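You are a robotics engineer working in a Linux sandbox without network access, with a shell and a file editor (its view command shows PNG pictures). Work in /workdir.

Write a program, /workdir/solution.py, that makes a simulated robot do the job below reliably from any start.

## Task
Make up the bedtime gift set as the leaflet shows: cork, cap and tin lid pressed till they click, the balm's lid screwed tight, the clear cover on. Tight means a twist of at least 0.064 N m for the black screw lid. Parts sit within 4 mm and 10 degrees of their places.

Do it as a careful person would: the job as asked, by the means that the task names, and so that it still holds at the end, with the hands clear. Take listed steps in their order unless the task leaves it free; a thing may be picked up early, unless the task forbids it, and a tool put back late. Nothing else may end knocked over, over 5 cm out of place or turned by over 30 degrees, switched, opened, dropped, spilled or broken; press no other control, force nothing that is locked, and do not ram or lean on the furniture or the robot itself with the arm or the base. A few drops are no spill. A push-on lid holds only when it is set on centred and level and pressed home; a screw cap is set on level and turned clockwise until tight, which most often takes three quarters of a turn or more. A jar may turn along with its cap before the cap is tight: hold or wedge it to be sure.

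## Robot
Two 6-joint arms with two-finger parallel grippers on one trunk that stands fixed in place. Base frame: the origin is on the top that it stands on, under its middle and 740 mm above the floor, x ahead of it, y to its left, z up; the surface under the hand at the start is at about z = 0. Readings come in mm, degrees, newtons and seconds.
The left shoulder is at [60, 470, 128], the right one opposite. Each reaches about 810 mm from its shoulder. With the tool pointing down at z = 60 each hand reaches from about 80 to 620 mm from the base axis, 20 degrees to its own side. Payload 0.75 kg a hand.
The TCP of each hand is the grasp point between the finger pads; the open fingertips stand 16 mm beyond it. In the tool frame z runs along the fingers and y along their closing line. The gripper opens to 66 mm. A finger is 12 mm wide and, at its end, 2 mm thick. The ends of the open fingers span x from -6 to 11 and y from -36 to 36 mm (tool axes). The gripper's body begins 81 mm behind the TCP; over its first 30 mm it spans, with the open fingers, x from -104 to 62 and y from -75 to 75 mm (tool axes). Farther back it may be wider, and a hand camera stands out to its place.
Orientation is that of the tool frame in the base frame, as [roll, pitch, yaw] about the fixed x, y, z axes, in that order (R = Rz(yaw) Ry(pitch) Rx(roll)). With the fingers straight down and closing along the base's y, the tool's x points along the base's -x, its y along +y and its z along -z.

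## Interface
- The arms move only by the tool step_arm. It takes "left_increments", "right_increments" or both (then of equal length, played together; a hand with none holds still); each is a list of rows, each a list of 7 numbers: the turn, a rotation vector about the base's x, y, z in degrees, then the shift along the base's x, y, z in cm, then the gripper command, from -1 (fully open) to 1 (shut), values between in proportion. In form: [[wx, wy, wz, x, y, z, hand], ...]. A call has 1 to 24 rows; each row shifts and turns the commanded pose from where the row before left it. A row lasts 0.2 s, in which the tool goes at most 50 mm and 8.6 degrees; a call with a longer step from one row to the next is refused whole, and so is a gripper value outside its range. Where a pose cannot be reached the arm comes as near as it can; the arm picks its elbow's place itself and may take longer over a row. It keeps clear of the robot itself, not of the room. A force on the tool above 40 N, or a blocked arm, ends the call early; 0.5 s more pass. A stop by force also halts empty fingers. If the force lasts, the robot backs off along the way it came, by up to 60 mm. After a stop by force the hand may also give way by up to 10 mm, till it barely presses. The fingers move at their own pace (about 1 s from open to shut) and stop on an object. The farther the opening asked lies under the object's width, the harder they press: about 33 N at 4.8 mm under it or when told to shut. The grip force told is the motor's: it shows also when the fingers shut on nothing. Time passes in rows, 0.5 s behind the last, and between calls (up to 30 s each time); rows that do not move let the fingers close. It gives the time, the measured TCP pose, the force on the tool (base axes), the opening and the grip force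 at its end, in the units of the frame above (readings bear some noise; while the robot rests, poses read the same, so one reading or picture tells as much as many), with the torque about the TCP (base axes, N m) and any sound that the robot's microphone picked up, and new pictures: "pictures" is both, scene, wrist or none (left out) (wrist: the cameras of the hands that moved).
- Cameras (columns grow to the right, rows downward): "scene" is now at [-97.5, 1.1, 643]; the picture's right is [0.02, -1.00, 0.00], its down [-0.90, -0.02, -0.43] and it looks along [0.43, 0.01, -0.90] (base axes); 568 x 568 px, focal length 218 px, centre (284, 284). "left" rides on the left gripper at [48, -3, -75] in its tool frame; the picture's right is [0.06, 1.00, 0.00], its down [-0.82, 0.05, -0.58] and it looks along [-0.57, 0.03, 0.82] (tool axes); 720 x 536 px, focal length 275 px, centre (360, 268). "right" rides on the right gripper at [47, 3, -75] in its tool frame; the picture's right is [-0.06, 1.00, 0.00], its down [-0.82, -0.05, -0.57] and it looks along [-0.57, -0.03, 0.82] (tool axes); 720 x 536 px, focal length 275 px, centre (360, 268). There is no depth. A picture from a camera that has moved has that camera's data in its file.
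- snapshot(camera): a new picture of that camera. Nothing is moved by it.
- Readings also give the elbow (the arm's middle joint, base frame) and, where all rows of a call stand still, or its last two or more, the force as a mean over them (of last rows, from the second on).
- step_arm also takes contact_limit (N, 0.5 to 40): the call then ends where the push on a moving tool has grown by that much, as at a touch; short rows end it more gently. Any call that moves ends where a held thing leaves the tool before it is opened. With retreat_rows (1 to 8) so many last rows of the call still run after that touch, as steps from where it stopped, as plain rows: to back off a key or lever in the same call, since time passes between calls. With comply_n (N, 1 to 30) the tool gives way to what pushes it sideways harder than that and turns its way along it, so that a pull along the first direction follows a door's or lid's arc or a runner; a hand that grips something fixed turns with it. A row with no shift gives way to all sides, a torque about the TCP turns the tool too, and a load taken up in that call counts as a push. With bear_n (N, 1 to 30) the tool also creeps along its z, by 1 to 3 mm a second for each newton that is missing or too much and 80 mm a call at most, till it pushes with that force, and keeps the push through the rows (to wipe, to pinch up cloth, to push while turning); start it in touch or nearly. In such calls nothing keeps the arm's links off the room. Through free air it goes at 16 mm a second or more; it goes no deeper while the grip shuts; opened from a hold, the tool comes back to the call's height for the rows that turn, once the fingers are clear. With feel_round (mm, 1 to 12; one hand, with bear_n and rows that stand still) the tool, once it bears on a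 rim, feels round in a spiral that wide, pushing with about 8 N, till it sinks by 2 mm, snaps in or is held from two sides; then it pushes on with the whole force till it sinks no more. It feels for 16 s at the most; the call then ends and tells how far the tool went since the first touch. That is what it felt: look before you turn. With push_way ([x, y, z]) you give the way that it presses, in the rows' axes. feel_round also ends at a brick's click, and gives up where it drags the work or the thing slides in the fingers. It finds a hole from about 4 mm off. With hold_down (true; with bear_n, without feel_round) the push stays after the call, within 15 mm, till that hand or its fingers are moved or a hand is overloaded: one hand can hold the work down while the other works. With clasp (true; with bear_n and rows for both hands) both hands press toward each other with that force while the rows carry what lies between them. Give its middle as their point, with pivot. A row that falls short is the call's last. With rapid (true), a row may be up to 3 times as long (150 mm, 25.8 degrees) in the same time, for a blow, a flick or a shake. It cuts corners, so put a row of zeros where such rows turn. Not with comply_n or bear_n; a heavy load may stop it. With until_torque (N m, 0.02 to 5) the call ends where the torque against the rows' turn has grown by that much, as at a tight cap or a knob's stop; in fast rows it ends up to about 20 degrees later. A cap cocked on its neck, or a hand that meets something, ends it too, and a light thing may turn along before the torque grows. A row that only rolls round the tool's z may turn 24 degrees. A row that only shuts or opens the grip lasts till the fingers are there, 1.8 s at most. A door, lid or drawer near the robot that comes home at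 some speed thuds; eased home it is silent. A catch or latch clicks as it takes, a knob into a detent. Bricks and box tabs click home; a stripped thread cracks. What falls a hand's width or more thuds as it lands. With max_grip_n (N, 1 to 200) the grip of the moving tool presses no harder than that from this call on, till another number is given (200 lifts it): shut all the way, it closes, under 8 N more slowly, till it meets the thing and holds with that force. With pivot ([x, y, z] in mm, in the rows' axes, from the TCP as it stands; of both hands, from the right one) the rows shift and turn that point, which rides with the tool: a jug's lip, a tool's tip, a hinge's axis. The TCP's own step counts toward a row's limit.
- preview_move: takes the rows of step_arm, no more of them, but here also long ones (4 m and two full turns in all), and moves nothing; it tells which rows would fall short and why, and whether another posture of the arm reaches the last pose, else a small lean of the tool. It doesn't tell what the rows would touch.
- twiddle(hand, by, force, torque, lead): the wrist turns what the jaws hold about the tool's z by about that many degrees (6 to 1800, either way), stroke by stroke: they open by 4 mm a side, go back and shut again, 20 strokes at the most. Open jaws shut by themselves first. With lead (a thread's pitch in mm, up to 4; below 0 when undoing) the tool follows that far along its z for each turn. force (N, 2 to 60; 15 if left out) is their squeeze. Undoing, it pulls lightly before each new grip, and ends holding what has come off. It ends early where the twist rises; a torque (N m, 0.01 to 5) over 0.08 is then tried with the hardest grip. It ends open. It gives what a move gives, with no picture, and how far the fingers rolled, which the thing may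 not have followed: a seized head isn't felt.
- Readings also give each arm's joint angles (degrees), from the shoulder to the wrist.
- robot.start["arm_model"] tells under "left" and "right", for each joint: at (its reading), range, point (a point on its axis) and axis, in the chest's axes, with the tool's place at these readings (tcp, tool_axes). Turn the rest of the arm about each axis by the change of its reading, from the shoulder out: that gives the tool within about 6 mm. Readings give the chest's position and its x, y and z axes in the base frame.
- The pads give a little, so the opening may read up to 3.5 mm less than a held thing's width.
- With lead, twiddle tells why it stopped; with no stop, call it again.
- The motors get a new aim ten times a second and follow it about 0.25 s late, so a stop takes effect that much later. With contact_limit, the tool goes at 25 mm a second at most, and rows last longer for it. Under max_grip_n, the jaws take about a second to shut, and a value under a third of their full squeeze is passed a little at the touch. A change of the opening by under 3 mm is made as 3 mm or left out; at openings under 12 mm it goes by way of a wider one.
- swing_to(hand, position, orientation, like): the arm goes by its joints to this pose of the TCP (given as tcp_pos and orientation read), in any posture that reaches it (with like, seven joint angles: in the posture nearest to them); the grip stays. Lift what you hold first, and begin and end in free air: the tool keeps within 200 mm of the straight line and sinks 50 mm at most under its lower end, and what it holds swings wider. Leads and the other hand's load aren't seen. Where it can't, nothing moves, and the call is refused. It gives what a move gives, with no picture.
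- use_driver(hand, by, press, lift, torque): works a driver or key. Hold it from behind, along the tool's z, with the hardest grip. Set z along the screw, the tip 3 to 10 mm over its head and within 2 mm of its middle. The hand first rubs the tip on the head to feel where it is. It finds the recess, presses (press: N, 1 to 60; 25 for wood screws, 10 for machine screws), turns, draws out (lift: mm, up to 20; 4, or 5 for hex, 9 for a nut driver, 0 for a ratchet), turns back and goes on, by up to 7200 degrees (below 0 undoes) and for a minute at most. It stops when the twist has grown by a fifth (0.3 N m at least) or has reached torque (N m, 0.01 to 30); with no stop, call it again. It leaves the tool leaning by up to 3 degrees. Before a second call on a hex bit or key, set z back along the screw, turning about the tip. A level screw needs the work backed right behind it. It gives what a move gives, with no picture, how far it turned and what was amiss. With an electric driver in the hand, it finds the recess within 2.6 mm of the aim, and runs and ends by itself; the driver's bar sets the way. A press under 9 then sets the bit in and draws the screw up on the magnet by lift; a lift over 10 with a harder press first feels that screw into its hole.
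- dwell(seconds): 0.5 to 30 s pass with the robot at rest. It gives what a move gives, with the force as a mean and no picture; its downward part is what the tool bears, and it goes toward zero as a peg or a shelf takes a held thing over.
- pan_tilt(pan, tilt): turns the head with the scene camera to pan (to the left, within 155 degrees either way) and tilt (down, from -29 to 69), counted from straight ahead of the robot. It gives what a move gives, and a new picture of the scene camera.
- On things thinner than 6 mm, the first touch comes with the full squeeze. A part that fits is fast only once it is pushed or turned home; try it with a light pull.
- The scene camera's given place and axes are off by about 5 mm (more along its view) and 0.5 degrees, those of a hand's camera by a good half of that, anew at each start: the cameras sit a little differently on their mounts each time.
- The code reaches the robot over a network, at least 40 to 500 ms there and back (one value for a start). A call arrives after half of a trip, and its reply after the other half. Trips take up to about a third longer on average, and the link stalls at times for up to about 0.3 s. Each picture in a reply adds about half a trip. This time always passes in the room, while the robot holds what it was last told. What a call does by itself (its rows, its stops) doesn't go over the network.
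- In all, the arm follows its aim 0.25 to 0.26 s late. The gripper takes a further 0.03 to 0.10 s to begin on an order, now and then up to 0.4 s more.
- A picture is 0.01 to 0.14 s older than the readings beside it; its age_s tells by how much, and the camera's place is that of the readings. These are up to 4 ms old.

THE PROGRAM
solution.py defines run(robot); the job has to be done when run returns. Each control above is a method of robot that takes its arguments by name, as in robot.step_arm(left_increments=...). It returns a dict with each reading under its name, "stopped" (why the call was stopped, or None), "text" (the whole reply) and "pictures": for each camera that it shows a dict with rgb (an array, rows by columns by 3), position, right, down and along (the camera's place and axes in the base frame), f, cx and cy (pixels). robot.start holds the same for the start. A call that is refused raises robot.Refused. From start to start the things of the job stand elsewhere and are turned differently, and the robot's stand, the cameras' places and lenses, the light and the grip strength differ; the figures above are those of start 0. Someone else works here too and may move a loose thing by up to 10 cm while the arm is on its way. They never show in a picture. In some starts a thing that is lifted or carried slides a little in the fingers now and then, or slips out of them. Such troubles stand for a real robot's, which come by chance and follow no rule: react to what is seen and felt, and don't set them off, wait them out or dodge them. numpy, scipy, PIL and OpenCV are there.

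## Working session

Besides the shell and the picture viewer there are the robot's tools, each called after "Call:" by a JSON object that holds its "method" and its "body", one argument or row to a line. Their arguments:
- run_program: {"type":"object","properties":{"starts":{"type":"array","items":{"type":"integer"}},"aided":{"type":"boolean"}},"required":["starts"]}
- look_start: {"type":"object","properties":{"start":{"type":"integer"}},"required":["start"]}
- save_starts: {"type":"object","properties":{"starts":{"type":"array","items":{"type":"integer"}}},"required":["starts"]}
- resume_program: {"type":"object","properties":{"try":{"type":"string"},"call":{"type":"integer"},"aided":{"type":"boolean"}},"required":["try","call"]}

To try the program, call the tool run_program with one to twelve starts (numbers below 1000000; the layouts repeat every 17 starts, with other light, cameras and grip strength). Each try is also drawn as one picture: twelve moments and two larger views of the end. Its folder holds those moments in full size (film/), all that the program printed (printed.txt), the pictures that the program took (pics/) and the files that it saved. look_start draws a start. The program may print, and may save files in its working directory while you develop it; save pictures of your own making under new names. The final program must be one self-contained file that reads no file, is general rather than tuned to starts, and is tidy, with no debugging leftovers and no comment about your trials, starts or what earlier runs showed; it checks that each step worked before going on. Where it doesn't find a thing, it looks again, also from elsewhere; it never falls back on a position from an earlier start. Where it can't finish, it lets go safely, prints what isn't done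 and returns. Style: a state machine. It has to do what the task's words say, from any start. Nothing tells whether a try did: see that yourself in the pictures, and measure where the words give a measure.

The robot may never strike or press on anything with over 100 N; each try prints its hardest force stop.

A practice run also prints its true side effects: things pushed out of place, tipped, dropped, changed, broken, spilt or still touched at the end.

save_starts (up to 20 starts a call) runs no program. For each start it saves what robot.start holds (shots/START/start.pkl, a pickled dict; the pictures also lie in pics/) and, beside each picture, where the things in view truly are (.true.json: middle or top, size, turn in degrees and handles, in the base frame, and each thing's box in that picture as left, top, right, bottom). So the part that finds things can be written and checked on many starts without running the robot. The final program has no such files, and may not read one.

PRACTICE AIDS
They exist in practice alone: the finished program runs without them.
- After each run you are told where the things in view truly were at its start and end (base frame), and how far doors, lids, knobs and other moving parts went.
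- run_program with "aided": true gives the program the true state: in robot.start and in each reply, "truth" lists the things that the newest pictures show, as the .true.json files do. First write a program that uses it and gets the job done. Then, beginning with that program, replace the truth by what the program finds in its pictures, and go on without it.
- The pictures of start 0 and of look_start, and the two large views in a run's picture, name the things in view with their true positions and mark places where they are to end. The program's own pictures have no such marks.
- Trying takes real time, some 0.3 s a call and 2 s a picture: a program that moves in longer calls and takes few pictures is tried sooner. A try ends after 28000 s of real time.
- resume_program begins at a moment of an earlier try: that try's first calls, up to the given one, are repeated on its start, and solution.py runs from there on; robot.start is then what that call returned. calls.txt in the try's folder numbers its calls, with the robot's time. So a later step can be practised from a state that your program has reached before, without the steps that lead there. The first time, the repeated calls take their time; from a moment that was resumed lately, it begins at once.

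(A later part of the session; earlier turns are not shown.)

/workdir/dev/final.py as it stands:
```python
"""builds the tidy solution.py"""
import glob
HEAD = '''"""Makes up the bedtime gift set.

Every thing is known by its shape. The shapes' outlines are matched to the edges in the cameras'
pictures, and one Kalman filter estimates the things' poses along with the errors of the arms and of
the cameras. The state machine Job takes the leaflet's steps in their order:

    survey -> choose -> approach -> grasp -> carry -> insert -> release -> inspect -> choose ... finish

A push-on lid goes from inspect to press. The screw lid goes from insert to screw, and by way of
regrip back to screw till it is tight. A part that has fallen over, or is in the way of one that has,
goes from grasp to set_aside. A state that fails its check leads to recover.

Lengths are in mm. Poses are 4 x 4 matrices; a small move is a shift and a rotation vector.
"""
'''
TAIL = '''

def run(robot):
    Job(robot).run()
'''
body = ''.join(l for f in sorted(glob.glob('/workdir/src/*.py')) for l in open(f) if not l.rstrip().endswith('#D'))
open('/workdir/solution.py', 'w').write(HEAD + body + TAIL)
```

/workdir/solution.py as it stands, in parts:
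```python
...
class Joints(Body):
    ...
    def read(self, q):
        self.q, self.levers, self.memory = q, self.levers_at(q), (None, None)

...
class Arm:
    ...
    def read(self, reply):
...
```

```bash
cd /workdir; cat tmp/m22.py; cat dev/measure.py | head -80
```

```text
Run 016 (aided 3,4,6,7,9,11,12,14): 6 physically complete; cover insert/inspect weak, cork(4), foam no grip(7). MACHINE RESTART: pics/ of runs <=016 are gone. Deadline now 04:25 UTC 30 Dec
SCREW truth: thread takes ~545 deg (1.5 turns) then hard stop (0.06 N m/deg), lid centre z=49; the 335 deg 'tight' of run 015 was fingers dragging on the jar.
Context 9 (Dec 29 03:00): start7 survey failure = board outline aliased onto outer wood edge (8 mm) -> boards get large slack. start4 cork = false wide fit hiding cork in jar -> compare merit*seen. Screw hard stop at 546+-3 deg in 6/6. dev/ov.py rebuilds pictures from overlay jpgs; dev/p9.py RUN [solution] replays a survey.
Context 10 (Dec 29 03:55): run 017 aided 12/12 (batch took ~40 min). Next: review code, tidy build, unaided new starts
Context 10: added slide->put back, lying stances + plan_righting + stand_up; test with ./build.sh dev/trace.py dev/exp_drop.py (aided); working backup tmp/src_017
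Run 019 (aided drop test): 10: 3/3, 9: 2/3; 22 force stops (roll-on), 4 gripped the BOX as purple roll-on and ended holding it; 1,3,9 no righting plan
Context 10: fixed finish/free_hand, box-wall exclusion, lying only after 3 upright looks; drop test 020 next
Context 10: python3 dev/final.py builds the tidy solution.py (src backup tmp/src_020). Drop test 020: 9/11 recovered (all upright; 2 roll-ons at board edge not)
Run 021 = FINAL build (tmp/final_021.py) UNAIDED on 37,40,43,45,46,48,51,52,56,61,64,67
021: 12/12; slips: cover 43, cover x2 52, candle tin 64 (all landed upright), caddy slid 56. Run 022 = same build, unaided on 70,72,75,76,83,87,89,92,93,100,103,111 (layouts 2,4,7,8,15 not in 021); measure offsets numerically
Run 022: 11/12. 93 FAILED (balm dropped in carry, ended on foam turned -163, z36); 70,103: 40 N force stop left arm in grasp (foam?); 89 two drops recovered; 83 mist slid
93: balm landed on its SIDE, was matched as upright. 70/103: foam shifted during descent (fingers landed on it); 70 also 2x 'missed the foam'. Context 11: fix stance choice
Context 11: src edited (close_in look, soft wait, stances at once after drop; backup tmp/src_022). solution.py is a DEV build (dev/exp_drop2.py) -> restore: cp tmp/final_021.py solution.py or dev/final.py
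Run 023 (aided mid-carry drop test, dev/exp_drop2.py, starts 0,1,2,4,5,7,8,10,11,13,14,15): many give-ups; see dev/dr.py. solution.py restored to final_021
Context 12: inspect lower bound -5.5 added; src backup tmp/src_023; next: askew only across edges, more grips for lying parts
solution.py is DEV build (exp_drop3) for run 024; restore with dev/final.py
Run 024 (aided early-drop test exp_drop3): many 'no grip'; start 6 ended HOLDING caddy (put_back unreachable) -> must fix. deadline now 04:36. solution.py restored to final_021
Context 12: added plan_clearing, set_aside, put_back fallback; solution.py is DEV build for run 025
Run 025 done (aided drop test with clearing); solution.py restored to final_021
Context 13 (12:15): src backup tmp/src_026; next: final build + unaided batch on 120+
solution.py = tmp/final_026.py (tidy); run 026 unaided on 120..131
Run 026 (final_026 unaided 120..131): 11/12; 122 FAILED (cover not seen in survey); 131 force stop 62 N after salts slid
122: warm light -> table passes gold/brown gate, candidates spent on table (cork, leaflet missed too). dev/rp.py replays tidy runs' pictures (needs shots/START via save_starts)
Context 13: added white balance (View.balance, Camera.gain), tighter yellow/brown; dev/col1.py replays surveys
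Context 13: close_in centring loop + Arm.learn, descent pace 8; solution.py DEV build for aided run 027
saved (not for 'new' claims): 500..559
import sys; sys.path.insert(0,'dev')
from measure import report
report({
70:"285 -62 -97 285 -63 -97 325 -1 -97 320 -65 -97 308 -129 -97 258 17 -97 253 -25 -98 248 -77 -98 241 -131 -97 286 -63 -97",
72:"312 29 -99 312 29 -98 352 91 -99 346 27 -98 333 -37 -100 286 110 -101 280 66 -101 275 15 -99 267 -38 -99 313 29 -98",
75:"256 -57 -76 255 -58 -76 269 14 -76 287 -48 -76 298 -112 -76 202 8 -75 211 -34 -75 226 -85 -79 238 -137 -76 256 -57 -77",
76:"244 -65 -75 244 -66 -76 257 6 -75 277 -56 -75 289 -120 -77 190 -1 -75 199 -42 -76 214 -92 -76 228 -145 -76 245 -65 -75",
83:"245 -83 -108 244 -83 -108 294 -30 -109 277 -91 -107 253 -153 -108 233 1 -108 219 -41 -115 205 -90 -111 188 -141 -108 246 -85 -108",
87:"285 -65 -98 285 -65 -99 326 -3 -98 318 -67 -98 306 -132 -98 260 16 -99 254 -27 -99 248 -79 -101 239 -131 -98 286 -66 -98",
89:"313 26 -97 313 27 -97 353 88 -98 347 24 -96 336 -40 -94 285 108 -96 281 64 -96 277 12 -97 270 -42 -97 313 24 -97",
92:"258 -56 -74 258 -56 -74 269 16 -75 290 -45 -74 304 -108 -74 202 8 -76 213 -34 -74 229 -83 -77 243 -135 -74 257 -58 -74",
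100:"247 -82 -103 246 -82 -103 292 -26 -103 280 -87 -103 261 -150 -103 226 0 -103 217 -41 -103 207 -93 -104 195 -145 -103 249 -83 -103",
103:"302 38 -108 302 37 -108 353 91 -110 336 29 -110 312 -32 -110 290 121 -111 278 81 -109 263 30 -110 247 -21 -108 301 40 -108",
111:"254 -58 -97 253 -59 -97 293 3 -98 288 -61 -97 276 -125 -96 226 21 -97 220 -21 -97 216 -74 -99 210 -127 -97 256 -59 -97"})
import numpy as np
HOLES=[(31,66),(34,2),(30,-63),(-37,76),(-37,33),(-35,-19),(-35,-73)]
# box, foam, salts, mist, candle, purple, green, balm, caddy, cover : x y yaw
def report(D):
    for s,t in D.items():
        a=np.array(t.split(),float).reshape(-1,3); box,foam,cover=a[0],a[1],a[9]
        out=[]
        for ref in (foam,box):
            th=np.radians(ref[2]+90); R=np.array([[np.cos(th),-np.sin(th)],[np.sin(th),np.cos(th)]])
            out.append(max(np.linalg.norm(p[:2]-ref[:2]-R@h) for p,h in zip(a[2:9],np.array(HOLES))))
        print(s,'goods vs foam %.1f, vs box %.1f mm; yaw %.0f deg; foam %.1f, cover %.1f mm'%(*out,np.abs((a[1:,2]-box[2]+90)%180-90).max(),np.linalg.norm(foam[:2]-box[:2]),np.linalg.norm(cover[:2]-box[:2])))
```

```bash
cd /workdir && cp -r src tmp/src_034 && wc -l src/*.py && cat src/i_job.py
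```

```text
   100 src/a_geom.py
   139 src/b_shapes.py
   167 src/c_belief.py
   139 src/d_parts.py
   231 src/e_view.py
   245 src/f_arm.py
   263 src/g_world.py
   237 src/h_plan.py
   577 src/i_job.py
  2098 total


# ---------------------------------------------------------------- the job

ATTEMPTS = 7  # troubles that one part may bring before the job is given up
TIGHT = 0.2  # N m beyond the wrist's friction: three times the twist that is asked for
THREAD = 480  # degrees that the screw lid runs freely at the least
TIP = (2.5, 0, 17.06)  # the end of the shut fingers, in the tool frame


class Job:
    """A state machine: each state does one thing, checks it, and names the next state."""

    def __init__(self, robot):
        self.robot = robot
        self.world = World(robot)
        self.to_do = list(FITS)
        self.arm = self.world.arms["left"]
        self.part = self.fit = self.plan = self.home = None
        self.shunned, self.troubles, self.detours, self.fast = [], 0, 0, False
        self.turned, self.twists = 0, [0.05, 0.05]

    def run(self):
        state = "survey"
        while state:
            trace_state(self, state)  #D
            try:
                state = getattr(self, state)()
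            except (Trouble, self.robot.Refused, np.linalg.LinAlgError) as trouble:
                print(f"{state}: {trouble}")
                note("TROUBLE", state, trouble)  #D
                self.troubles += 1
                state = self.after_trouble()
        print("Not done: " + ", ".join(self.to_do) if self.to_do else "The gift set is made up.")

    def after_trouble(self):
        if self.troubles < ATTEMPTS:
            return "recover"
        return "finish" if self.troubles < ATTEMPTS + 5 else None

    # ------------------------------------------------------------ states

    def survey(self):
        """Finds the boards, the box and every part, and with them the errors of the arms."""
        world = self.world
        for arm in world.arms.values():
            world.fit(arm.view(), arm.fingers, least=0.7)
        self.glance(self.robot.start, "box", *BOARDS)
        for arm in world.arms.values():
            world.scan(arm.view(), seek=False)
        for arm in world.arms.values():
            self.park(arm)
        for tilt in (60, 45):
            if not world.parts["leaflet"].trust:
                self.glance(self.robot.pan_tilt(pan=0, tilt=tilt), "leaflet", "box", *BOARDS)
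        box = world.parts["box"]
        for board in [world.parts[name] for name in reversed(BOARDS) if world.parts[name].trust]:
            arm = self.nearest_idle(board.pose()[:2, 3])
            for spot in around(board, 55):
                self.look_over(arm, spot, 300)
            self.find(box)
            self.look_over(arm, box.pose()[:2, 3], 170)
        for name in FITS:
            self.find(world.parts[name])
        return "choose"

    def choose(self):
        """Takes up the leaflet's next step."""
        if not self.to_do:
            return "finish"
        self.part, self.fit = self.world.parts[self.to_do[0]], FITS[self.to_do[0]]
        self.plan, self.shunned, self.fast = None, [], False
        self.troubles = self.detours = self.turned = 0
        return "approach"

    def approach(self):
        """Hovers over the part, and makes sure that it and its neighbours are where they were."""
        world = self.world
        for _ in range(4):
            self.find(world.parts["box"])
            self.plan = self.choose_grip(world.parts[self.to_do[0]])
            arm, part = self.arm, self.part = self.plan.arm, self.plan.part
            self.fit = FITS[part.name]
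            self.take_turn(arm)
            arm.opening = self.plan.opening
            expected, stance = part.pose(), part.shape
            self.travel(arm, raised(expected @ self.plan.hold, self.clearing() + 20))
            there = part in world.scan(arm.view()) and part.shape is stance
            strayed = motion(part.pose(), expected)
            free = world.terrain(part).room(apply(part.pose() @ self.plan.hold, hand_points(arm.opening)))
            if there and free and norm(strayed[:3]) < 15 and norm(strayed[3:]) < 0.2:
                return "grasp"
        raise Trouble(f"the {part.name} is not where it seems to be")

    def grasp(self):
        """Shuts the fingers on the part, lifts it a little and sees how it is held."""
        world, arm, part, fit, plan = self.world, self.arm, self.part, self.fit, self.plan
        self.close_in()
        self.reach_round()
        self.home, middle = part.pose(), shift(*plan.point)
        planned = inv(plan.hold) @ middle
        astray = gap(inv(arm.pose()) @ self.home @ middle, planned) * (1, 0, 1, 0, 1, 0)
        arm.set_fingers(0, fit.force)
        if fit.soft and not self.gripping():  # a gentle grip shuts slowly
            arm.play([], 24)
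        note("closed", arm.width, "of", plan.width, "force", arm.squeeze)  #D
        if not self.gripping():
            raise Trouble(f"the fingers have missed the {part.name}")
        world.belief.put(part, arm.hand, nudge(planned, astray) @ inv(middle), doubt(0, 0))
        world.belief.loosen(part, self.in_fingers(0.9, 2.5 if self.large() else 0.4))
        arm.load, arm.sounds, self.turned = part, "", 0
        arm.go(raised(arm.pose(), 25), 8, look=True)
        self.check_load(arm.view())
        note("in hand vs plan", deg6(motion(inv(part.value), plan.hold)), "width", arm.width)  #D
        if norm(motion(part.value @ middle, planned)[:3]) > 9 and self.troubles < 3:
            print(f"The {part.name} has slid in the fingers; it is taken anew.")
            self.troubles += 1
            self.put_back()
            return "approach"
        return "carry" if plan.spot is None else "set_aside"

    def set_aside(self):
        """Moves a part out of the way; one that had fallen over is set on its foot, or laid ready for that."""
        part = self.part
        if self.plan.stood:
            self.world.belief.put(part, self.arm.hand, part.value @ part.shape.lying, doubt(1, 1))
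            part.shape = part.looks = SHAPES[part.name]
        self.home = self.plan.spot
        self.put_back()
        self.detours += 1
        return "approach" if self.detours < 2 * ATTEMPTS else "finish"

    def carry(self):
        """Brings the part over its place, and makes sure that the box is where it was."""
        arm, box = self.arm, self.world.parts["box"]
        for _ in range(3):
            self.find(box)
            self.take_turn(arm)
            self.travel(arm, within_reach(arm, self.hand_for(self.fit.entry + 32)))
            view = arm.view()
            self.check_load(view)
            if self.check_host(view, on_plane(5, 2.5)):
                return "insert"
            box.trust = 0.0
        raise Trouble("the box is not where it seems to be")

    def insert(self):
        """Lowers the part into its place; where it catches, lifts it and aims anew."""
        arm, entry = self.arm, self.fit.entry
        for _ in range(5):
            self.line_up()
            self.lower(2 if self.fit.closure else entry - 3)
            for beyond in () if self.fit.closure else (3, 8):
                height = self.height()
                if 1.2 < height < entry - 3:
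                    heights = np.linspace(height, -beyond, 2 + int(height / 2.5))[1:]
                    arm.follow([self.hand_for(h) for h in heights], look=True, free=False)
                    note("down", deg6(self.offset()), arm.reply[arm.side + "_force"])  #D
            view = arm.view()
            self.check_load(view)
            self.check_host(view, on_plane(2, 1))
            note("seen", deg6(self.offset()), "entry", entry, self.robot.told(self.part.name))  #D
            if self.seated(6):
                return "screw" if self.fit.closure == "screw" else "release"
        raise Trouble(f"the {self.part.name} does not go into its place")

    def screw(self):
        """Turns the lid clockwise till the twist has risen or the wrist can turn no farther."""
        arm, stiff = self.arm, 0
        while not self.fast and arm.rolled() < 155:
            step = min(4 if stiff else 8 if self.turned >= THREAD else 24, 160 - arm.rolled())
            arm.roll(step)
            if not self.gripping():
                raise Trouble("the fingers have lost the screw lid")
            self.turned += step
            self.twists.append(arm.twist())
            friction = np.median(self.twists)
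            stiff = stiff + 1 if arm.twist() > friction + TIGHT / 2 else 0
            note("SCREW", self.turned, "T", arm.twist(), "fr", friction, "Fz", arm.reply[arm.side + "_force"][2], "w", arm.width, self.robot.told("screw lid"), (self.robot.told("balm jar") or [0, 0])[1], (self.robot.told("box") or [0, 0])[1])  #D
            if arm.twist() > friction + TIGHT:
                arm.play([], 3)
                self.fast = arm.twist() > friction + 0.75 * TIGHT
                note("SCREW held", arm.twist())  #D
            if stiff == 6:  # the box may be turning along
                arm.sink(self.part.pose()[:3, 3], 14)
        if self.fast and self.turned < 120:
            arm.roll(-self.turned - 15)
            self.fast, self.turned = False, 0
            raise Trouble("the screw lid is cocked on its neck")
        arm.bear(arm.q, self.part.pose()[:3, 3], 0)
        return "release"

    def regrip(self):
        """Takes hold of the screw lid anew, with the wrist turned back."""
        arm, part, plan = self.arm, self.part, self.plan
        if self.turned > 900:
            self.troubles = ATTEMPTS
            raise Trouble("the screw lid does not get tight")
        back = yaw_of(arm.pose()) + arm.rolled() + 110 - yaw_of(part.pose() @ plan.hold)
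        plan.hold, arm.opening = turn("z", back) @ plan.hold, plan.opening
        self.travel(arm, raised(part.pose() @ plan.hold, self.clearing()))
        view = arm.view()
        self.check_host(view, on_plane(3, 1.5))
        self.world.fit(view, part)
        self.close_in()
        self.reach_round()
        arm.set_fingers(0)
        note("closed", arm.width, "force", arm.squeeze, "rolled", arm.rolled())  #D
        if not self.gripping() or arm.width > plan.width + 0.5:
            raise Trouble("the fingers have missed the screw lid")
        arm.sink(part.pose()[:3, 3], 4)
        return "screw"

    def release(self):
        """Opens the fingers, with the part in its place."""
        self.let_go()
        self.suppose_seated()
        jolt = on_plane(3, 2.5) if self.large() else on_plane(1, 0.5)
        self.world.belief.loosen(self.world.parts["box"], jolt)
        return "inspect"

    def inspect(self):
        """Makes sure that the part sits in its place; if it seems not to, looks from other sides too."""
        world, arm, part, box = self.world, self.arm, self.part, self.world.parts["box"]
        if self.fit.closure == "press":
            self.fast = "snap" in arm.sounds
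        for aside in (0, 40, -40):
            self.find(box)
            self.take_turn(arm)
            self.suppose_seated()
            x, y, top = apply(part.pose(), (0, 0, part.shape.height))
            over = within_reach(arm, raised(part.pose() @ self.plan.hold, self.clearing()))
            self.travel(arm, overlook(arm, (x, y + aside), top + 55) if aside else over)
            view = arm.view()
            box.trust *= self.check_host(view, on_plane(3, 1.5), least=0.35 if part.name == "cover" else 0.5)
            there = box.trust and world.fit(view, part, doubt((3, 3, 9), (6, 7, 3 * bool(part.shape.period))))
            there = there and self.height() > -5.5  # any lower, it is the rim of the empty hole
            note("RESULT", part.name, there, deg6(self.offset()), self.robot.told(part.name), "box", self.robot.told("box"))  #D
            if there and self.seated():
                if self.fit.closure and not self.fast:
                    return "press" if self.fit.closure == "press" else "regrip"
                self.to_do.pop(0)
                return "choose"
        world.belief.hand_over(part, None)
        part.trust *= bool(there)
        raise Trouble(f"the {part.name} does not sit in its place")

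    def press(self):
        """Presses a lid home with the ends of the shut fingers."""
        world, arm, part = self.world, self.arm, self.part
        facing = frame(arm.pose()[:3, :3]) @ shift(*-np.array(TIP))

        def top():
            return apply(part.pose(), (0, 0, part.shape.height))

        def over():
            return apply(arm.pose(), TIP) - top()

        arm.set_fingers(0)
        arm.go(shift(*top() + (0, 0, 7)) @ facing, 8, shake=3)
        for _ in range(4):
            error = gap(shift(*top() + (0, 0, 5)) @ facing, arm.pose())
            note("tip err", deg6(error))  #D
            if norm(error[:2]) < 1.5:
                break
            arm.correct(error)
        for _ in range(3):
            if arm.lag(top()) < 2.5:
                arm.sink(top(), max(0, over()[2]) + 3)
        touching = arm.q
        note("touch", over(), arm.lag(top()), arm.reply[arm.side + "_force"])  #D
        with suppress(Trouble):  # a stop by force ends the push
            for force in (3, 5.5, 8, 10, 12, 14, 16, 19):
                if "snap" not in arm.sounds:
                    touching = touching - 0.7 * arm.turns_for(np.r_[over()[:2], 0, 0, 0, 0])
                    arm.bear(touching, top(), force)
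                    note("press", force, over(), arm.reply[arm.side + "_force"], self.robot.told(part.name))  #D
        arm.bear(touching, top(), 0)
        world.belief.loosen(part, doubt((0.5, 0.5, 2), (1, 1, 0)))
        world.belief.loosen(world.parts["box"], on_plane(1, 0.5))
        arm.go(raised(arm.pose(), 15), 8)
        arm.opening = self.plan.opening
        if "snap" not in arm.sounds:
            raise Trouble(f"the {part.name} has not clicked")
        return "inspect"

    def recover(self):
        """Goes on from whatever a failed step has left in the hand."""
        world, arm, part = self.world, self.arm, self.part
        if not part:
            return "survey"
        arm.play([], 1)
        if arm.load and self.turned:
            return "release"
        if arm.load and not self.gripping():
            part.may_have_fallen()
            if self.plan.spot is None and norm(self.offset()[:2]) < 25:
                return "release"
            world.stand(part, upright(*part.pose()[:2, 3], 0))
            part.trust, part.looks, arm.load = 0.0, part.shape, None
        if arm.load and self.troubles % 2 and self.plan.spot is None:
            return "carry"
        self.free_hand()
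        if part.parent:
            return "inspect"
        self.shunned += [self.plan] if self.plan else []
        return "approach"

    def finish(self):
        """Takes the empty hands clear of the work."""
        self.free_hand()
        for arm in self.world.arms.values():
            self.park(arm)
        return None

    # ------------------------------------------------------------ looking

    def glance(self, reply, *names):
        """Seeks large things in a picture of the scene camera."""
        world = self.world
        view = world.scene(reply)
        for part in [world.parts[name] for name in names if not world.parts[name].trust]:
            world.search(view, [part])
            if part.trust:
                world.belief.loosen(part, on_plane(3, 1.5))
                part.trust = FOUND

    def nearest_idle(self, spot):
        idle = [arm for arm in self.world.arms.values() if not arm.load]
        return min(idle, key=lambda arm: norm(arm.chain.shoulder[:2] - spot))

    def look_over(self, arm, spot, height):
        self.take_turn(arm)
        arm.opening = WIDEST
        self.travel(arm, overlook(arm, spot, height))
        view = arm.view()
        self.world.fit(view, arm.fingers, least=0.7)
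        self.world.scan(view)

    def find(self, part):
        """Looks from ever farther afield until the part shows."""
        last = around(part, 0) + around(part, 70) if part.value is not None else []
        places = [spot for other in self.world.present() if other.name in FLATS for spot in around(other, 80)]
        table = [np.array((x, y)) for y in (450, 150, -150, -450) for x in (200, 400)]
        for looks, spot in enumerate(last + last + places + table):
            if part.trust:
                return
            if last and looks == len(last):
                part.may_have_fallen()
            self.look_over(self.nearest_idle(spot), spot, 240)
        if not part.trust:
            self.troubles += 3
            raise Trouble(f"the {part.name} is not to be seen")

    def check_host(self, view, wider, least=0.45):
        """Updates the box and what bears the part in it; tells whether the box is there."""
        world, host = self.world, self.world.parts[self.fit.host]
        there = world.fit(view, world.parts["box"], wider, least=least, slack=0.3 if host.parent else 0.1)
        foam = world.parts["foam"]
        if foam.parent and foam is not self.part:
            world.belief.loosen(foam, on_plane(0.3, 0.15))
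            there = world.fit(view, foam, least=0.6) or there
        if host.name not in FLATS:
            world.belief.loosen(host, on_plane(0.3, 0.15 * bool(host.shape.period)))
            world.fit(view, host)
        return there is not False

    def check_part(self):
        """Updates where the part stands under the open fingers."""
        part = self.part
        if self.world.fit(self.arm.view(), part, on_plane(3, 3), least=0.36) is False:
            part.trust *= bool(part.parent)
            raise Trouble(f"the {part.name} is not between the fingers")

    def check_load(self, view):
        """Updates where the part sits in the fingers."""
        world, part = self.world, self.part
        if not self.gripping():
            raise Trouble(f"the {part.name} has slipped out")
        if self.fit.soft:
            if self.large():
                world.belief.loosen(part, self.in_fingers(2.5, 4))
            across = shift(*self.fit.point) @ turn("z", 0 if self.large() else yaw_of(self.plan.hold))
            world.fit_squash(view, part, across, self.arm.width / self.plan.width)
        world.belief.loosen(part, self.in_fingers(0.15, 0.2 if self.large() else 0.03))
        world.fit(view, part, self.in_fingers(3.5, 4 if self.large() else 0), self.in_fingers(7, 14))

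    # ------------------------------------------------------------ moving

    def travel(self, arm, goal, look=True):
        arm.follow(route(self.world, arm, goal), look)
        if arm.adrift:
            arm.anchor()

    def parking(self, arm):
        x, y, _ = arm.chain.shoulder
        return overlook(arm, (x + 270, y - 70 * np.sign(y)), 260)

    def park(self, arm):
        if norm(arm.pose()[:3, 3] - self.parking(arm)[:3, 3]) > 40 or arm.adrift:
            self.travel(arm, self.parking(arm), look=False)

    def take_turn(self, arm):
        """Gets the other arm out of this one's way."""
        for other in self.world.arms.values():
            if other is not arm:
                self.park(other)

    def choose_grip(self, part):
        """A plan for the part; if a closer look shows no room for the hand either, for a neighbour."""
        for last_look in (False, True):
            self.find(part)
            where = part.pose()[:3, 3]
            arms = sorted(self.world.arms.values(), key=lambda a: norm(a.chain.shoulder - where))
            planners = [plan_transfer if part.shape.lying is None else plan_righting] + [plan_clearing] * last_look
            for planner, arm in product(planners, arms):
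                plan = planner(self.world, arm, part, self.shunned)
                if plan:
                    return plan
            self.look_over(arms[0], where[:2], 170)
        raise Trouble(f"no grip on the {part.name} leaves room for the hand")

    def close_in(self):
        """Centres the open fingers just over the part."""
        arm, part = self.arm, self.part
        for _ in range(5):
            goal = raised(part.pose() @ self.plan.hold, self.clearing() - 14)
            arm.go(goal, 12, look=True)
            arm.learn(goal)
            self.check_part()
            note("close in", deg6(gap(goal, arm.pose())), "now", gap(part.pose() @ self.plan.hold, arm.pose())[:2])  #D
            if norm(gap(part.pose() @ self.plan.hold, arm.pose())[:2]) < 3.5:
                return
        raise Trouble(f"the fingers do not get over the {part.name}")

    def reach_round(self):
        """Lowers the open fingers round the part."""
        arm, part, hold = self.arm, self.part, self.plan.hold
        arm.go(raised(part.pose() @ hold, 0.5), 8, look=True)
        self.check_part()
        for left in range(4, -1, -1):
            error = gap(part.pose() @ hold, arm.pose())
            miss = norm(error[:3] * (1, 1, 1 if self.fit.closure else 0.5))
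            note("grip err", deg6(error), arm.reply[arm.side + "_force"])  #D
            if miss < 1.7 or not left:
                break
            if miss > 9 or (left < 3 and miss > 4):
                raise Trouble(f"the fingers do not get round the {part.name}")
            arm.correct(0.75 * error)

    def line_up(self):
        """Brings the part just over its place, so that the shoulder's arc leads into it."""
        arm, part, entry = self.arm, self.part, self.fit.entry
        watched = self.large() and not self.fit.soft
        allowed = 2.2 if len(self.fit.way) > 1 else 0.85
        if self.height() > entry + 20:
            arm.go(self.hand_for(entry + 14), 7)
        elif self.height() < entry + 8:
            arm.go(raised(arm.pose(), entry + 12 - self.height()), 7)
        arm.go(self.hand_for(entry + 4.5), 4, look=True, shake=self.shake())
        for attempt in range(7):
            if attempt < 2 or watched:
                view = arm.view()
                self.check_load(view)
                self.check_host(view, on_plane(2, 1))
            error, point = gap(self.target(entry), part.pose()), part.pose()[:3, 3]
            over, arc = -error[2], arm.rates(point)[:3, SHOULDER]
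            error[:2] += over * arc[:2] / arc[2]
            error[5] *= bool(part.shape.period)
            note("hover", deg6(error), "over", over)  #D
            astray = norm(error[:2]) + abs(error[5]) * part.shape.radius * 0.7
            if not 1.0 < over < 9 or astray > 3.3 + allowed:
                arm.go(self.hand_for(entry + 11), 4)
                arm.go(self.hand_for(entry + 4.5), 4, look=attempt < 1 or watched, shake=self.shake())
            elif astray > allowed:
                arm.trim(point, error, self.shake(), look=attempt < 1 or watched)
            else:
                return

    def lower(self, height):
        """Sinks the part to that height over its place, and wiggles it where something bears it."""
        arm = self.arm
        for _ in range(5):
            point = self.part.pose()[:3, 3]
            left, lag = self.height() - height, max(0, arm.lag(point))
            if left < 0 or lag > 9:
                return
            arm.sink(point, min(left + 2.5 + lag / 2, 13 - lag), self.shake() * (lag > 3.5))
            note("sunk", left, "lag", lag, arm.lag(point), deg6(self.offset()), arm.reply[arm.side + "_force"])  #D

    def let_go(self):
        arm, part = self.arm, self.part
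        arm.ease(part.pose()[:3, 3])
        self.world.belief.hand_over(part, None)
        part.looks, arm.load = part.shape, None
        arm.set_fingers(self.plan.width + 9)

    def suppose_seated(self):
        part, fit = self.part, self.fit
        self.world.belief.put(part, self.world.parts[fit.host], fit.place @ turn("z", self.plan.spin),
                              doubt((0.6, 0.6, 0.8 + bool(fit.closure)), (1, 1, 1.5 * bool(part.shape.period))))

    def put_back(self):
        """Sets the part down at its home, or straight down if the arm cannot get there."""
        arm, part = self.arm, self.part
        away = gap(part.pose(), self.home)
        try:
            if norm(away[:2]) > 10 or norm(away[3:]) > 0.3:
                self.travel(arm, raised(self.home, 12) @ inv(part.value), look=False)
        except Trouble:
            if not self.gripping():
                raise
            under = apply(part.pose(), underside(part.shape))
            self.home, part.trust = raised(part.pose(), -self.world.terrain(part).headroom(under, 2)), 0.0
        with suppress(Trouble):  # it may touch down early
            arm.go(raised(self.home, -2) @ inv(part.value), 4, free=False)
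        self.let_go()
        self.world.belief.put(part, None, self.home, doubt((3, 3, 0.5), (0.3, 0.3, 3)))
        arm.go(raised(arm.pose(), 35), 12)

    def free_hand(self):
        """Lets go of whatever the fingers hold, where it is safe."""
        if self.arm.load and self.turned:
            self.let_go()
        elif self.arm.load:
            self.put_back()
        elif self.plan:
            self.arm.set_fingers(max(self.arm.width, self.plan.opening))

    # ------------------------------------------------------------ measures

    def seat(self):
        return self.world.parts[self.fit.host].pose() @ self.fit.place @ turn("z", self.plan.spin)

    def target(self, height):
        """The part's pose when it is so high over its place."""
        return raised(self.seat() @ self.fit.sidestep(height), height)

    def hand_for(self, height):
        return self.target(height) @ inv(self.part.value)

    def offset(self):
        return gap(self.part.pose(), self.seat())

    def height(self):
        return self.offset()[2]

    def seated(self, leeway=0.0):
        """Whether the part is in its place; a lid that is not yet fast may stand proud."""
        offset = self.offset()
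        proud = self.fit.entry - 2.5 if self.fit.closure and not self.fast else 3.0
        slant = 2 + leeway / 2 if self.large() else 8
        return norm(offset[:2]) < 3.5 + leeway and offset[2] < proud and np.degrees(norm(offset[3:5])) < slant

    def clearing(self):
        """How far the hand has to rise from its hold to be well clear of the part."""
        return self.part.shape.height - self.plan.point[2] + 32

    def large(self):
        return self.part.shape.radius > 50

    def shake(self):
        return 1.5 if self.large() else 3.0

    def gripping(self):
        arm, width = self.arm, self.plan.width
        return arm.squeeze > 3.5 and (4 if self.fit.soft else width - 6) < arm.width < width + 5

    def in_fingers(self, mm, degrees):
        """The doubt of the held part's pose, if it may have slid and turned so much in the fingers."""
        A = adjoint(inv(self.part.value) @ shift(PAD, 0, self.fit.depth))
        return A @ doubt((mm, 0.6 * mm, mm), (0.6 * degrees, degrees, 0.6 * degrees)) @ A.T


def around(part, apart):
    """The part's middle, or two spots so far before and behind it."""
    return [part.pose()[:2, 3] + (x, 0) for x in sorted({-apart, apart})]
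```

```bash
cd /workdir && for s in 530 536; do echo == $s; grep -n -i -B14 -A6 "not between" runs/033_start$s/log.txt | cut -c1-220 | head -50; done
```

```text
== 530
274- 71   217 STATE choose candle tin
275- 71   217 CHECKPOINT approach
276- 71   217 STATE approach tin lid
277- 71   217 plan right tin lid cost 4.90 yaw 2.35 -41.99 lean 0.04 spin -60.00 stretch 0.79
278- 72   222    fit goods board ok s0.95 v0.37 u1  [ 0.33  0.89  0.43 -0.13 -0.05 -0.01]
279- 72   222    fit purple roll-on ok s0.72 v0.30 u7  [ 1.21  2.03 -1.69  0.34 -0.15  0.15]
280- 72   222    fit spray cap ok s0.96 v0.54 u1  [ 0.01 -0.8  -0.15 -0.07 -0.02  0.04]
281- 72   222    fit tin lid ok s0.85 v1.00 u1  [ 0.18  0.21 -0.43 -0.08  0.02 -0.02]
282- 72   222    fit box ok s0.65 v0.30 u3  [ 0.3  -0.44 -0.97 -0.17  0.08 -0.03]
283- 72   222    fit green roll-on ok s0.54 v1.00 u2  [ 0.25  0.3  -0.22  0.1   0.11  0.02]
284- 72   222    fit tea caddy ok s0.58 v0.64 u7  [ 0.47 -0.96  0.08 -0.05  0.11  0.23]
285- 72   222    fit screw lid ok s0.68 v1.00 u4  [-0.13 -0.8  -0.3   0.13  0.03  0.01]
286- 72   222 STATE grasp tin lid
287- 73   225    fit tin lid BAD s0.06 v1.00 u1  [ 0.18  0.27  0.04  0.01 -0.01 -0.  ]
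288: 73   225 TROUBLE grasp the tin lid is not between the fingers
289- 73   225 STATE recover tin lid
290- 75   227 STATE approach tin lid
291- 76   230    fit fingers ok s0.77 v1.00 u8  [-0.1   0.03  0.12 -0.02  0.03 -0.  ]
292- 76   230    fit box ok s0.74 v0.75 u1  [-1.24  0.39 -0.16  0.02  0.06  0.12]
293- 76   230    fit goods board ok s0.98 v0.63 u5  [-0.41  0.39  1.5  -0.19 -0.1  -0.09]
294- 76   230    fit balm jar ok s0.84 v1.00 u3  [-0.38  0.78  0.21 -0.05 -0.01 -0.03]
== 536
321- 95   289 STATE choose tin lid
322- 95   289 CHECKPOINT approach
323- 95   289 STATE approach spray cap
324- 95   289 plan right spray cap cost 4.01 yaw 47.64 53.40 lean 0.04 spin 15.00 stretch 0.83
325- 96   293    fit goods board ok s0.96 v0.54 u6  [ 0.73  1.97  1.78  0.05 -0.12 -0.07]
326- 96   293    fit balm jar ok s0.77 v0.62 u11  [ 1.81  2.23  0.92  0.23 -0.13  0.16]
327- 96   293    fit spray cap ok s0.96 v1.00 u4  [-0.04  0.84  0.72  0.09  0.12 -0.09]
328- 96   293    fit cork ok s0.93 v0.37 u4  [-0.19  1.15 -0.32 -0.   -0.04 -0.07]
329- 96   293    fit box ok s0.61 v0.15 u1  [ 0.65  0.14 -0.21 -0.02  0.03 -0.  ]
330- 96   293    fit green roll-on ok s0.62 v1.00 u2  [ 0.23  0.23 -0.41 -0.01  0.08 -0.  ]
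331- 96   293    fit purple roll-on ok s0.61 v0.44 u1  [ 0.01  0.51  0.09 -0.04  0.03 -0.  ]
332- 96   293    fit screw lid ok s0.60 v1.00 u3  [ 0.46 -0.07 -0.35  0.01  0.08  0.01]
333- 96   293 STATE grasp spray cap
334- 97   296    fit spray cap BAD s0.11 v1.00 u0  [ 0.24 -0.04  0.01  0.01 -0.   -0.  ]
335: 97   296 TROUBLE grasp the spray cap is not between the fingers
336- 97   296 STATE recover spray cap
337- 99   299 STATE approach spray cap
338-100   302    fit fingers ok s0.87 v1.00 u0  [ 0.01 -0.    0.02  0.    0.01  0.01]
339-100   302    fit goods board ok s0.98 v0.76 u3  [-0.21 -0.09  1.47 -0.01 -0.14 -0.04]
340-100   302    fit balm jar ok s0.88 v0.97 u1  [-0.54  0.29  0.19  0.03 -0.02  0.02]
341-100   302    fit cork ok s0.88 v1.00 u2  [ 0.62  0.18 -0.53  0.06 -0.06 -0.01]
```

```bash
cd /workdir && python3 dev/final.py && cp solution.py tmp/final_034.py && wc -l solution.py && awk 'length>120' solution.py | wc -l; grep -n "note(\|trace_\|#D\|told(\|truth\|open(" solution.py; python3 -c "import ast,sys;ast.parse(open('solution.py').read())"; python3 - <<'E'
import ast,re,collections
src=open('/workdir/solution.py').read()
t=ast.parse(src)
names=set()
for n in ast.walk(t):
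    if isinstance(n,(ast.FunctionDef,ast.ClassDef)): names.add(n.name)
for n in t.body:
    if isinstance(n,ast.Assign):
        for x in n.targets:
            for y in ast.walk(x):
                if isinstance(y,ast.Name): names.add(y.id)
    if isinstance(n,(ast.Import,ast.ImportFrom)):
        for a in n.names: names.add(a.asname or a.name)
for nm in sorted(names):
    c=len(re.findall(r'\b'+re.escape(nm)+r'\b',src))
    if c<2: print('unused',nm)
E
grep -n "#" solution.py | cut -c1-160
```

```text
2092 solution.py
0
25:# ---------------------------------------------------------------- geometry
116:# ---------------------------------------------------------------- shapes
160:        self.lying = lying  # for a thing on its side: the pose of its upright shape
161:        self.bulk = bulk or solids  # what the hands have to keep clear of
163:        self.period = period  # the least turn that leaves it the same; 0 for a round thing
256:# ---------------------------------------------------------------- what is known of all poses
423:# ---------------------------------------------------------------- the parts of the set
459:# Where the leaflet has each thing, on the foam: x to the back, y to the left.
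508:WOOD = np.float32([198, 164, 123])  # the table's red, green and blue in an even light
510:# The ranges of hue (degrees), saturation and brightness in that light.
520:# The colours that a thing shows, that of its sides first, and their least share of it.
521:# Large and tall things come first.
552:        self.looks = shape  # differs from the shape while the fingers squash it
553:        self.stances = [shape]  # the shapes in which it is sought
554:        self.trust = 0.0  # how well pictures have borne out its place; 0 if it is missing
562:# ---------------------------------------------------------------- matching shapes to pictures
579:    gain = 1  # of red, green and blue; it evens out the light and the camera's colour cast
587:        self.seen = seen  # the share of its lines that is in sight
588:        self.support = support  # the share of those that lies on edges of the picture
792:# ---------------------------------------------------------------- moving an arm
794:PLAY = np.radians([0.2, 0.4, 0.29, 0.25, 0.3, 0.22])  # how far friction makes each joint trail
795:SAG = np.radians([0, 2.9, 1.1, 0, 0, 0])  # how far the arm's weight draws it, per metre of lever
796:GRIND = 0.57  # the share of that sag by which the weight adds to the play
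797:STIFFNESS = np.array([62, 111, 144, 8, 54, 5.6]) * 1e3  # N mm per radian
798:SLACK = doubt(0.6, 0.2)  # what the arm's model leaves unexplained
1036:# ---------------------------------------------------------------- keeping track of the things
1038:FOUND, SURE = 0.5, 0.85  # levels of trust
1103:        unsure = doubt(4, 1.2) if part.name in BOARDS else doubt(slack, slack)  # their twin edges deceive
1150:            part.trust += 0.3 * (part.shape.lying is None)  # a fallen part may be taken end for end
1213:        if self.parts["box"] in flats:  # its walls look like the sides of a purple thing
1215:        if self.parts["foam"] in flats:  # an empty hole looks like a dark lid
1296:# ---------------------------------------------------------------- choosing grips and ways
1298:PAD = 2.3  # the middle of the finger pads, along the tool's x
1299:TRUNK = 75  # how far a leaning hand keeps from the robot's middle
1333:# The leaflet's steps, in their order.
1335:    # Its near edge goes in first and is drawn against the wall, which squares it.
1531:# ---------------------------------------------------------------- the job
1533:ATTEMPTS = 7  # troubles that one part may bring before the job is given up
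1534:TIGHT = 0.2  # N m beyond the wrist's friction: three times the twist that is asked for
1535:THREAD = 480  # degrees that the screw lid runs freely at the least
1536:TIP = (2.5, 0, 17.06)  # the end of the shut fingers, in the tool frame
1567:    # ------------------------------------------------------------ states
1630:        if fit.soft and not self.gripping():  # a gentle grip shuts slowly
1704:            if stiff == 6:  # the box may be turning along
1756:            there = there and self.height() > -5.5  # any lower, it is the rim of the empty hole
1788:        with suppress(Trouble):  # a stop by force ends the push
1831:    # ------------------------------------------------------------ looking
1903:    # ------------------------------------------------------------ moving
2026:        with suppress(Trouble):  # it may touch down early
2041:    # ------------------------------------------------------------ measures
```

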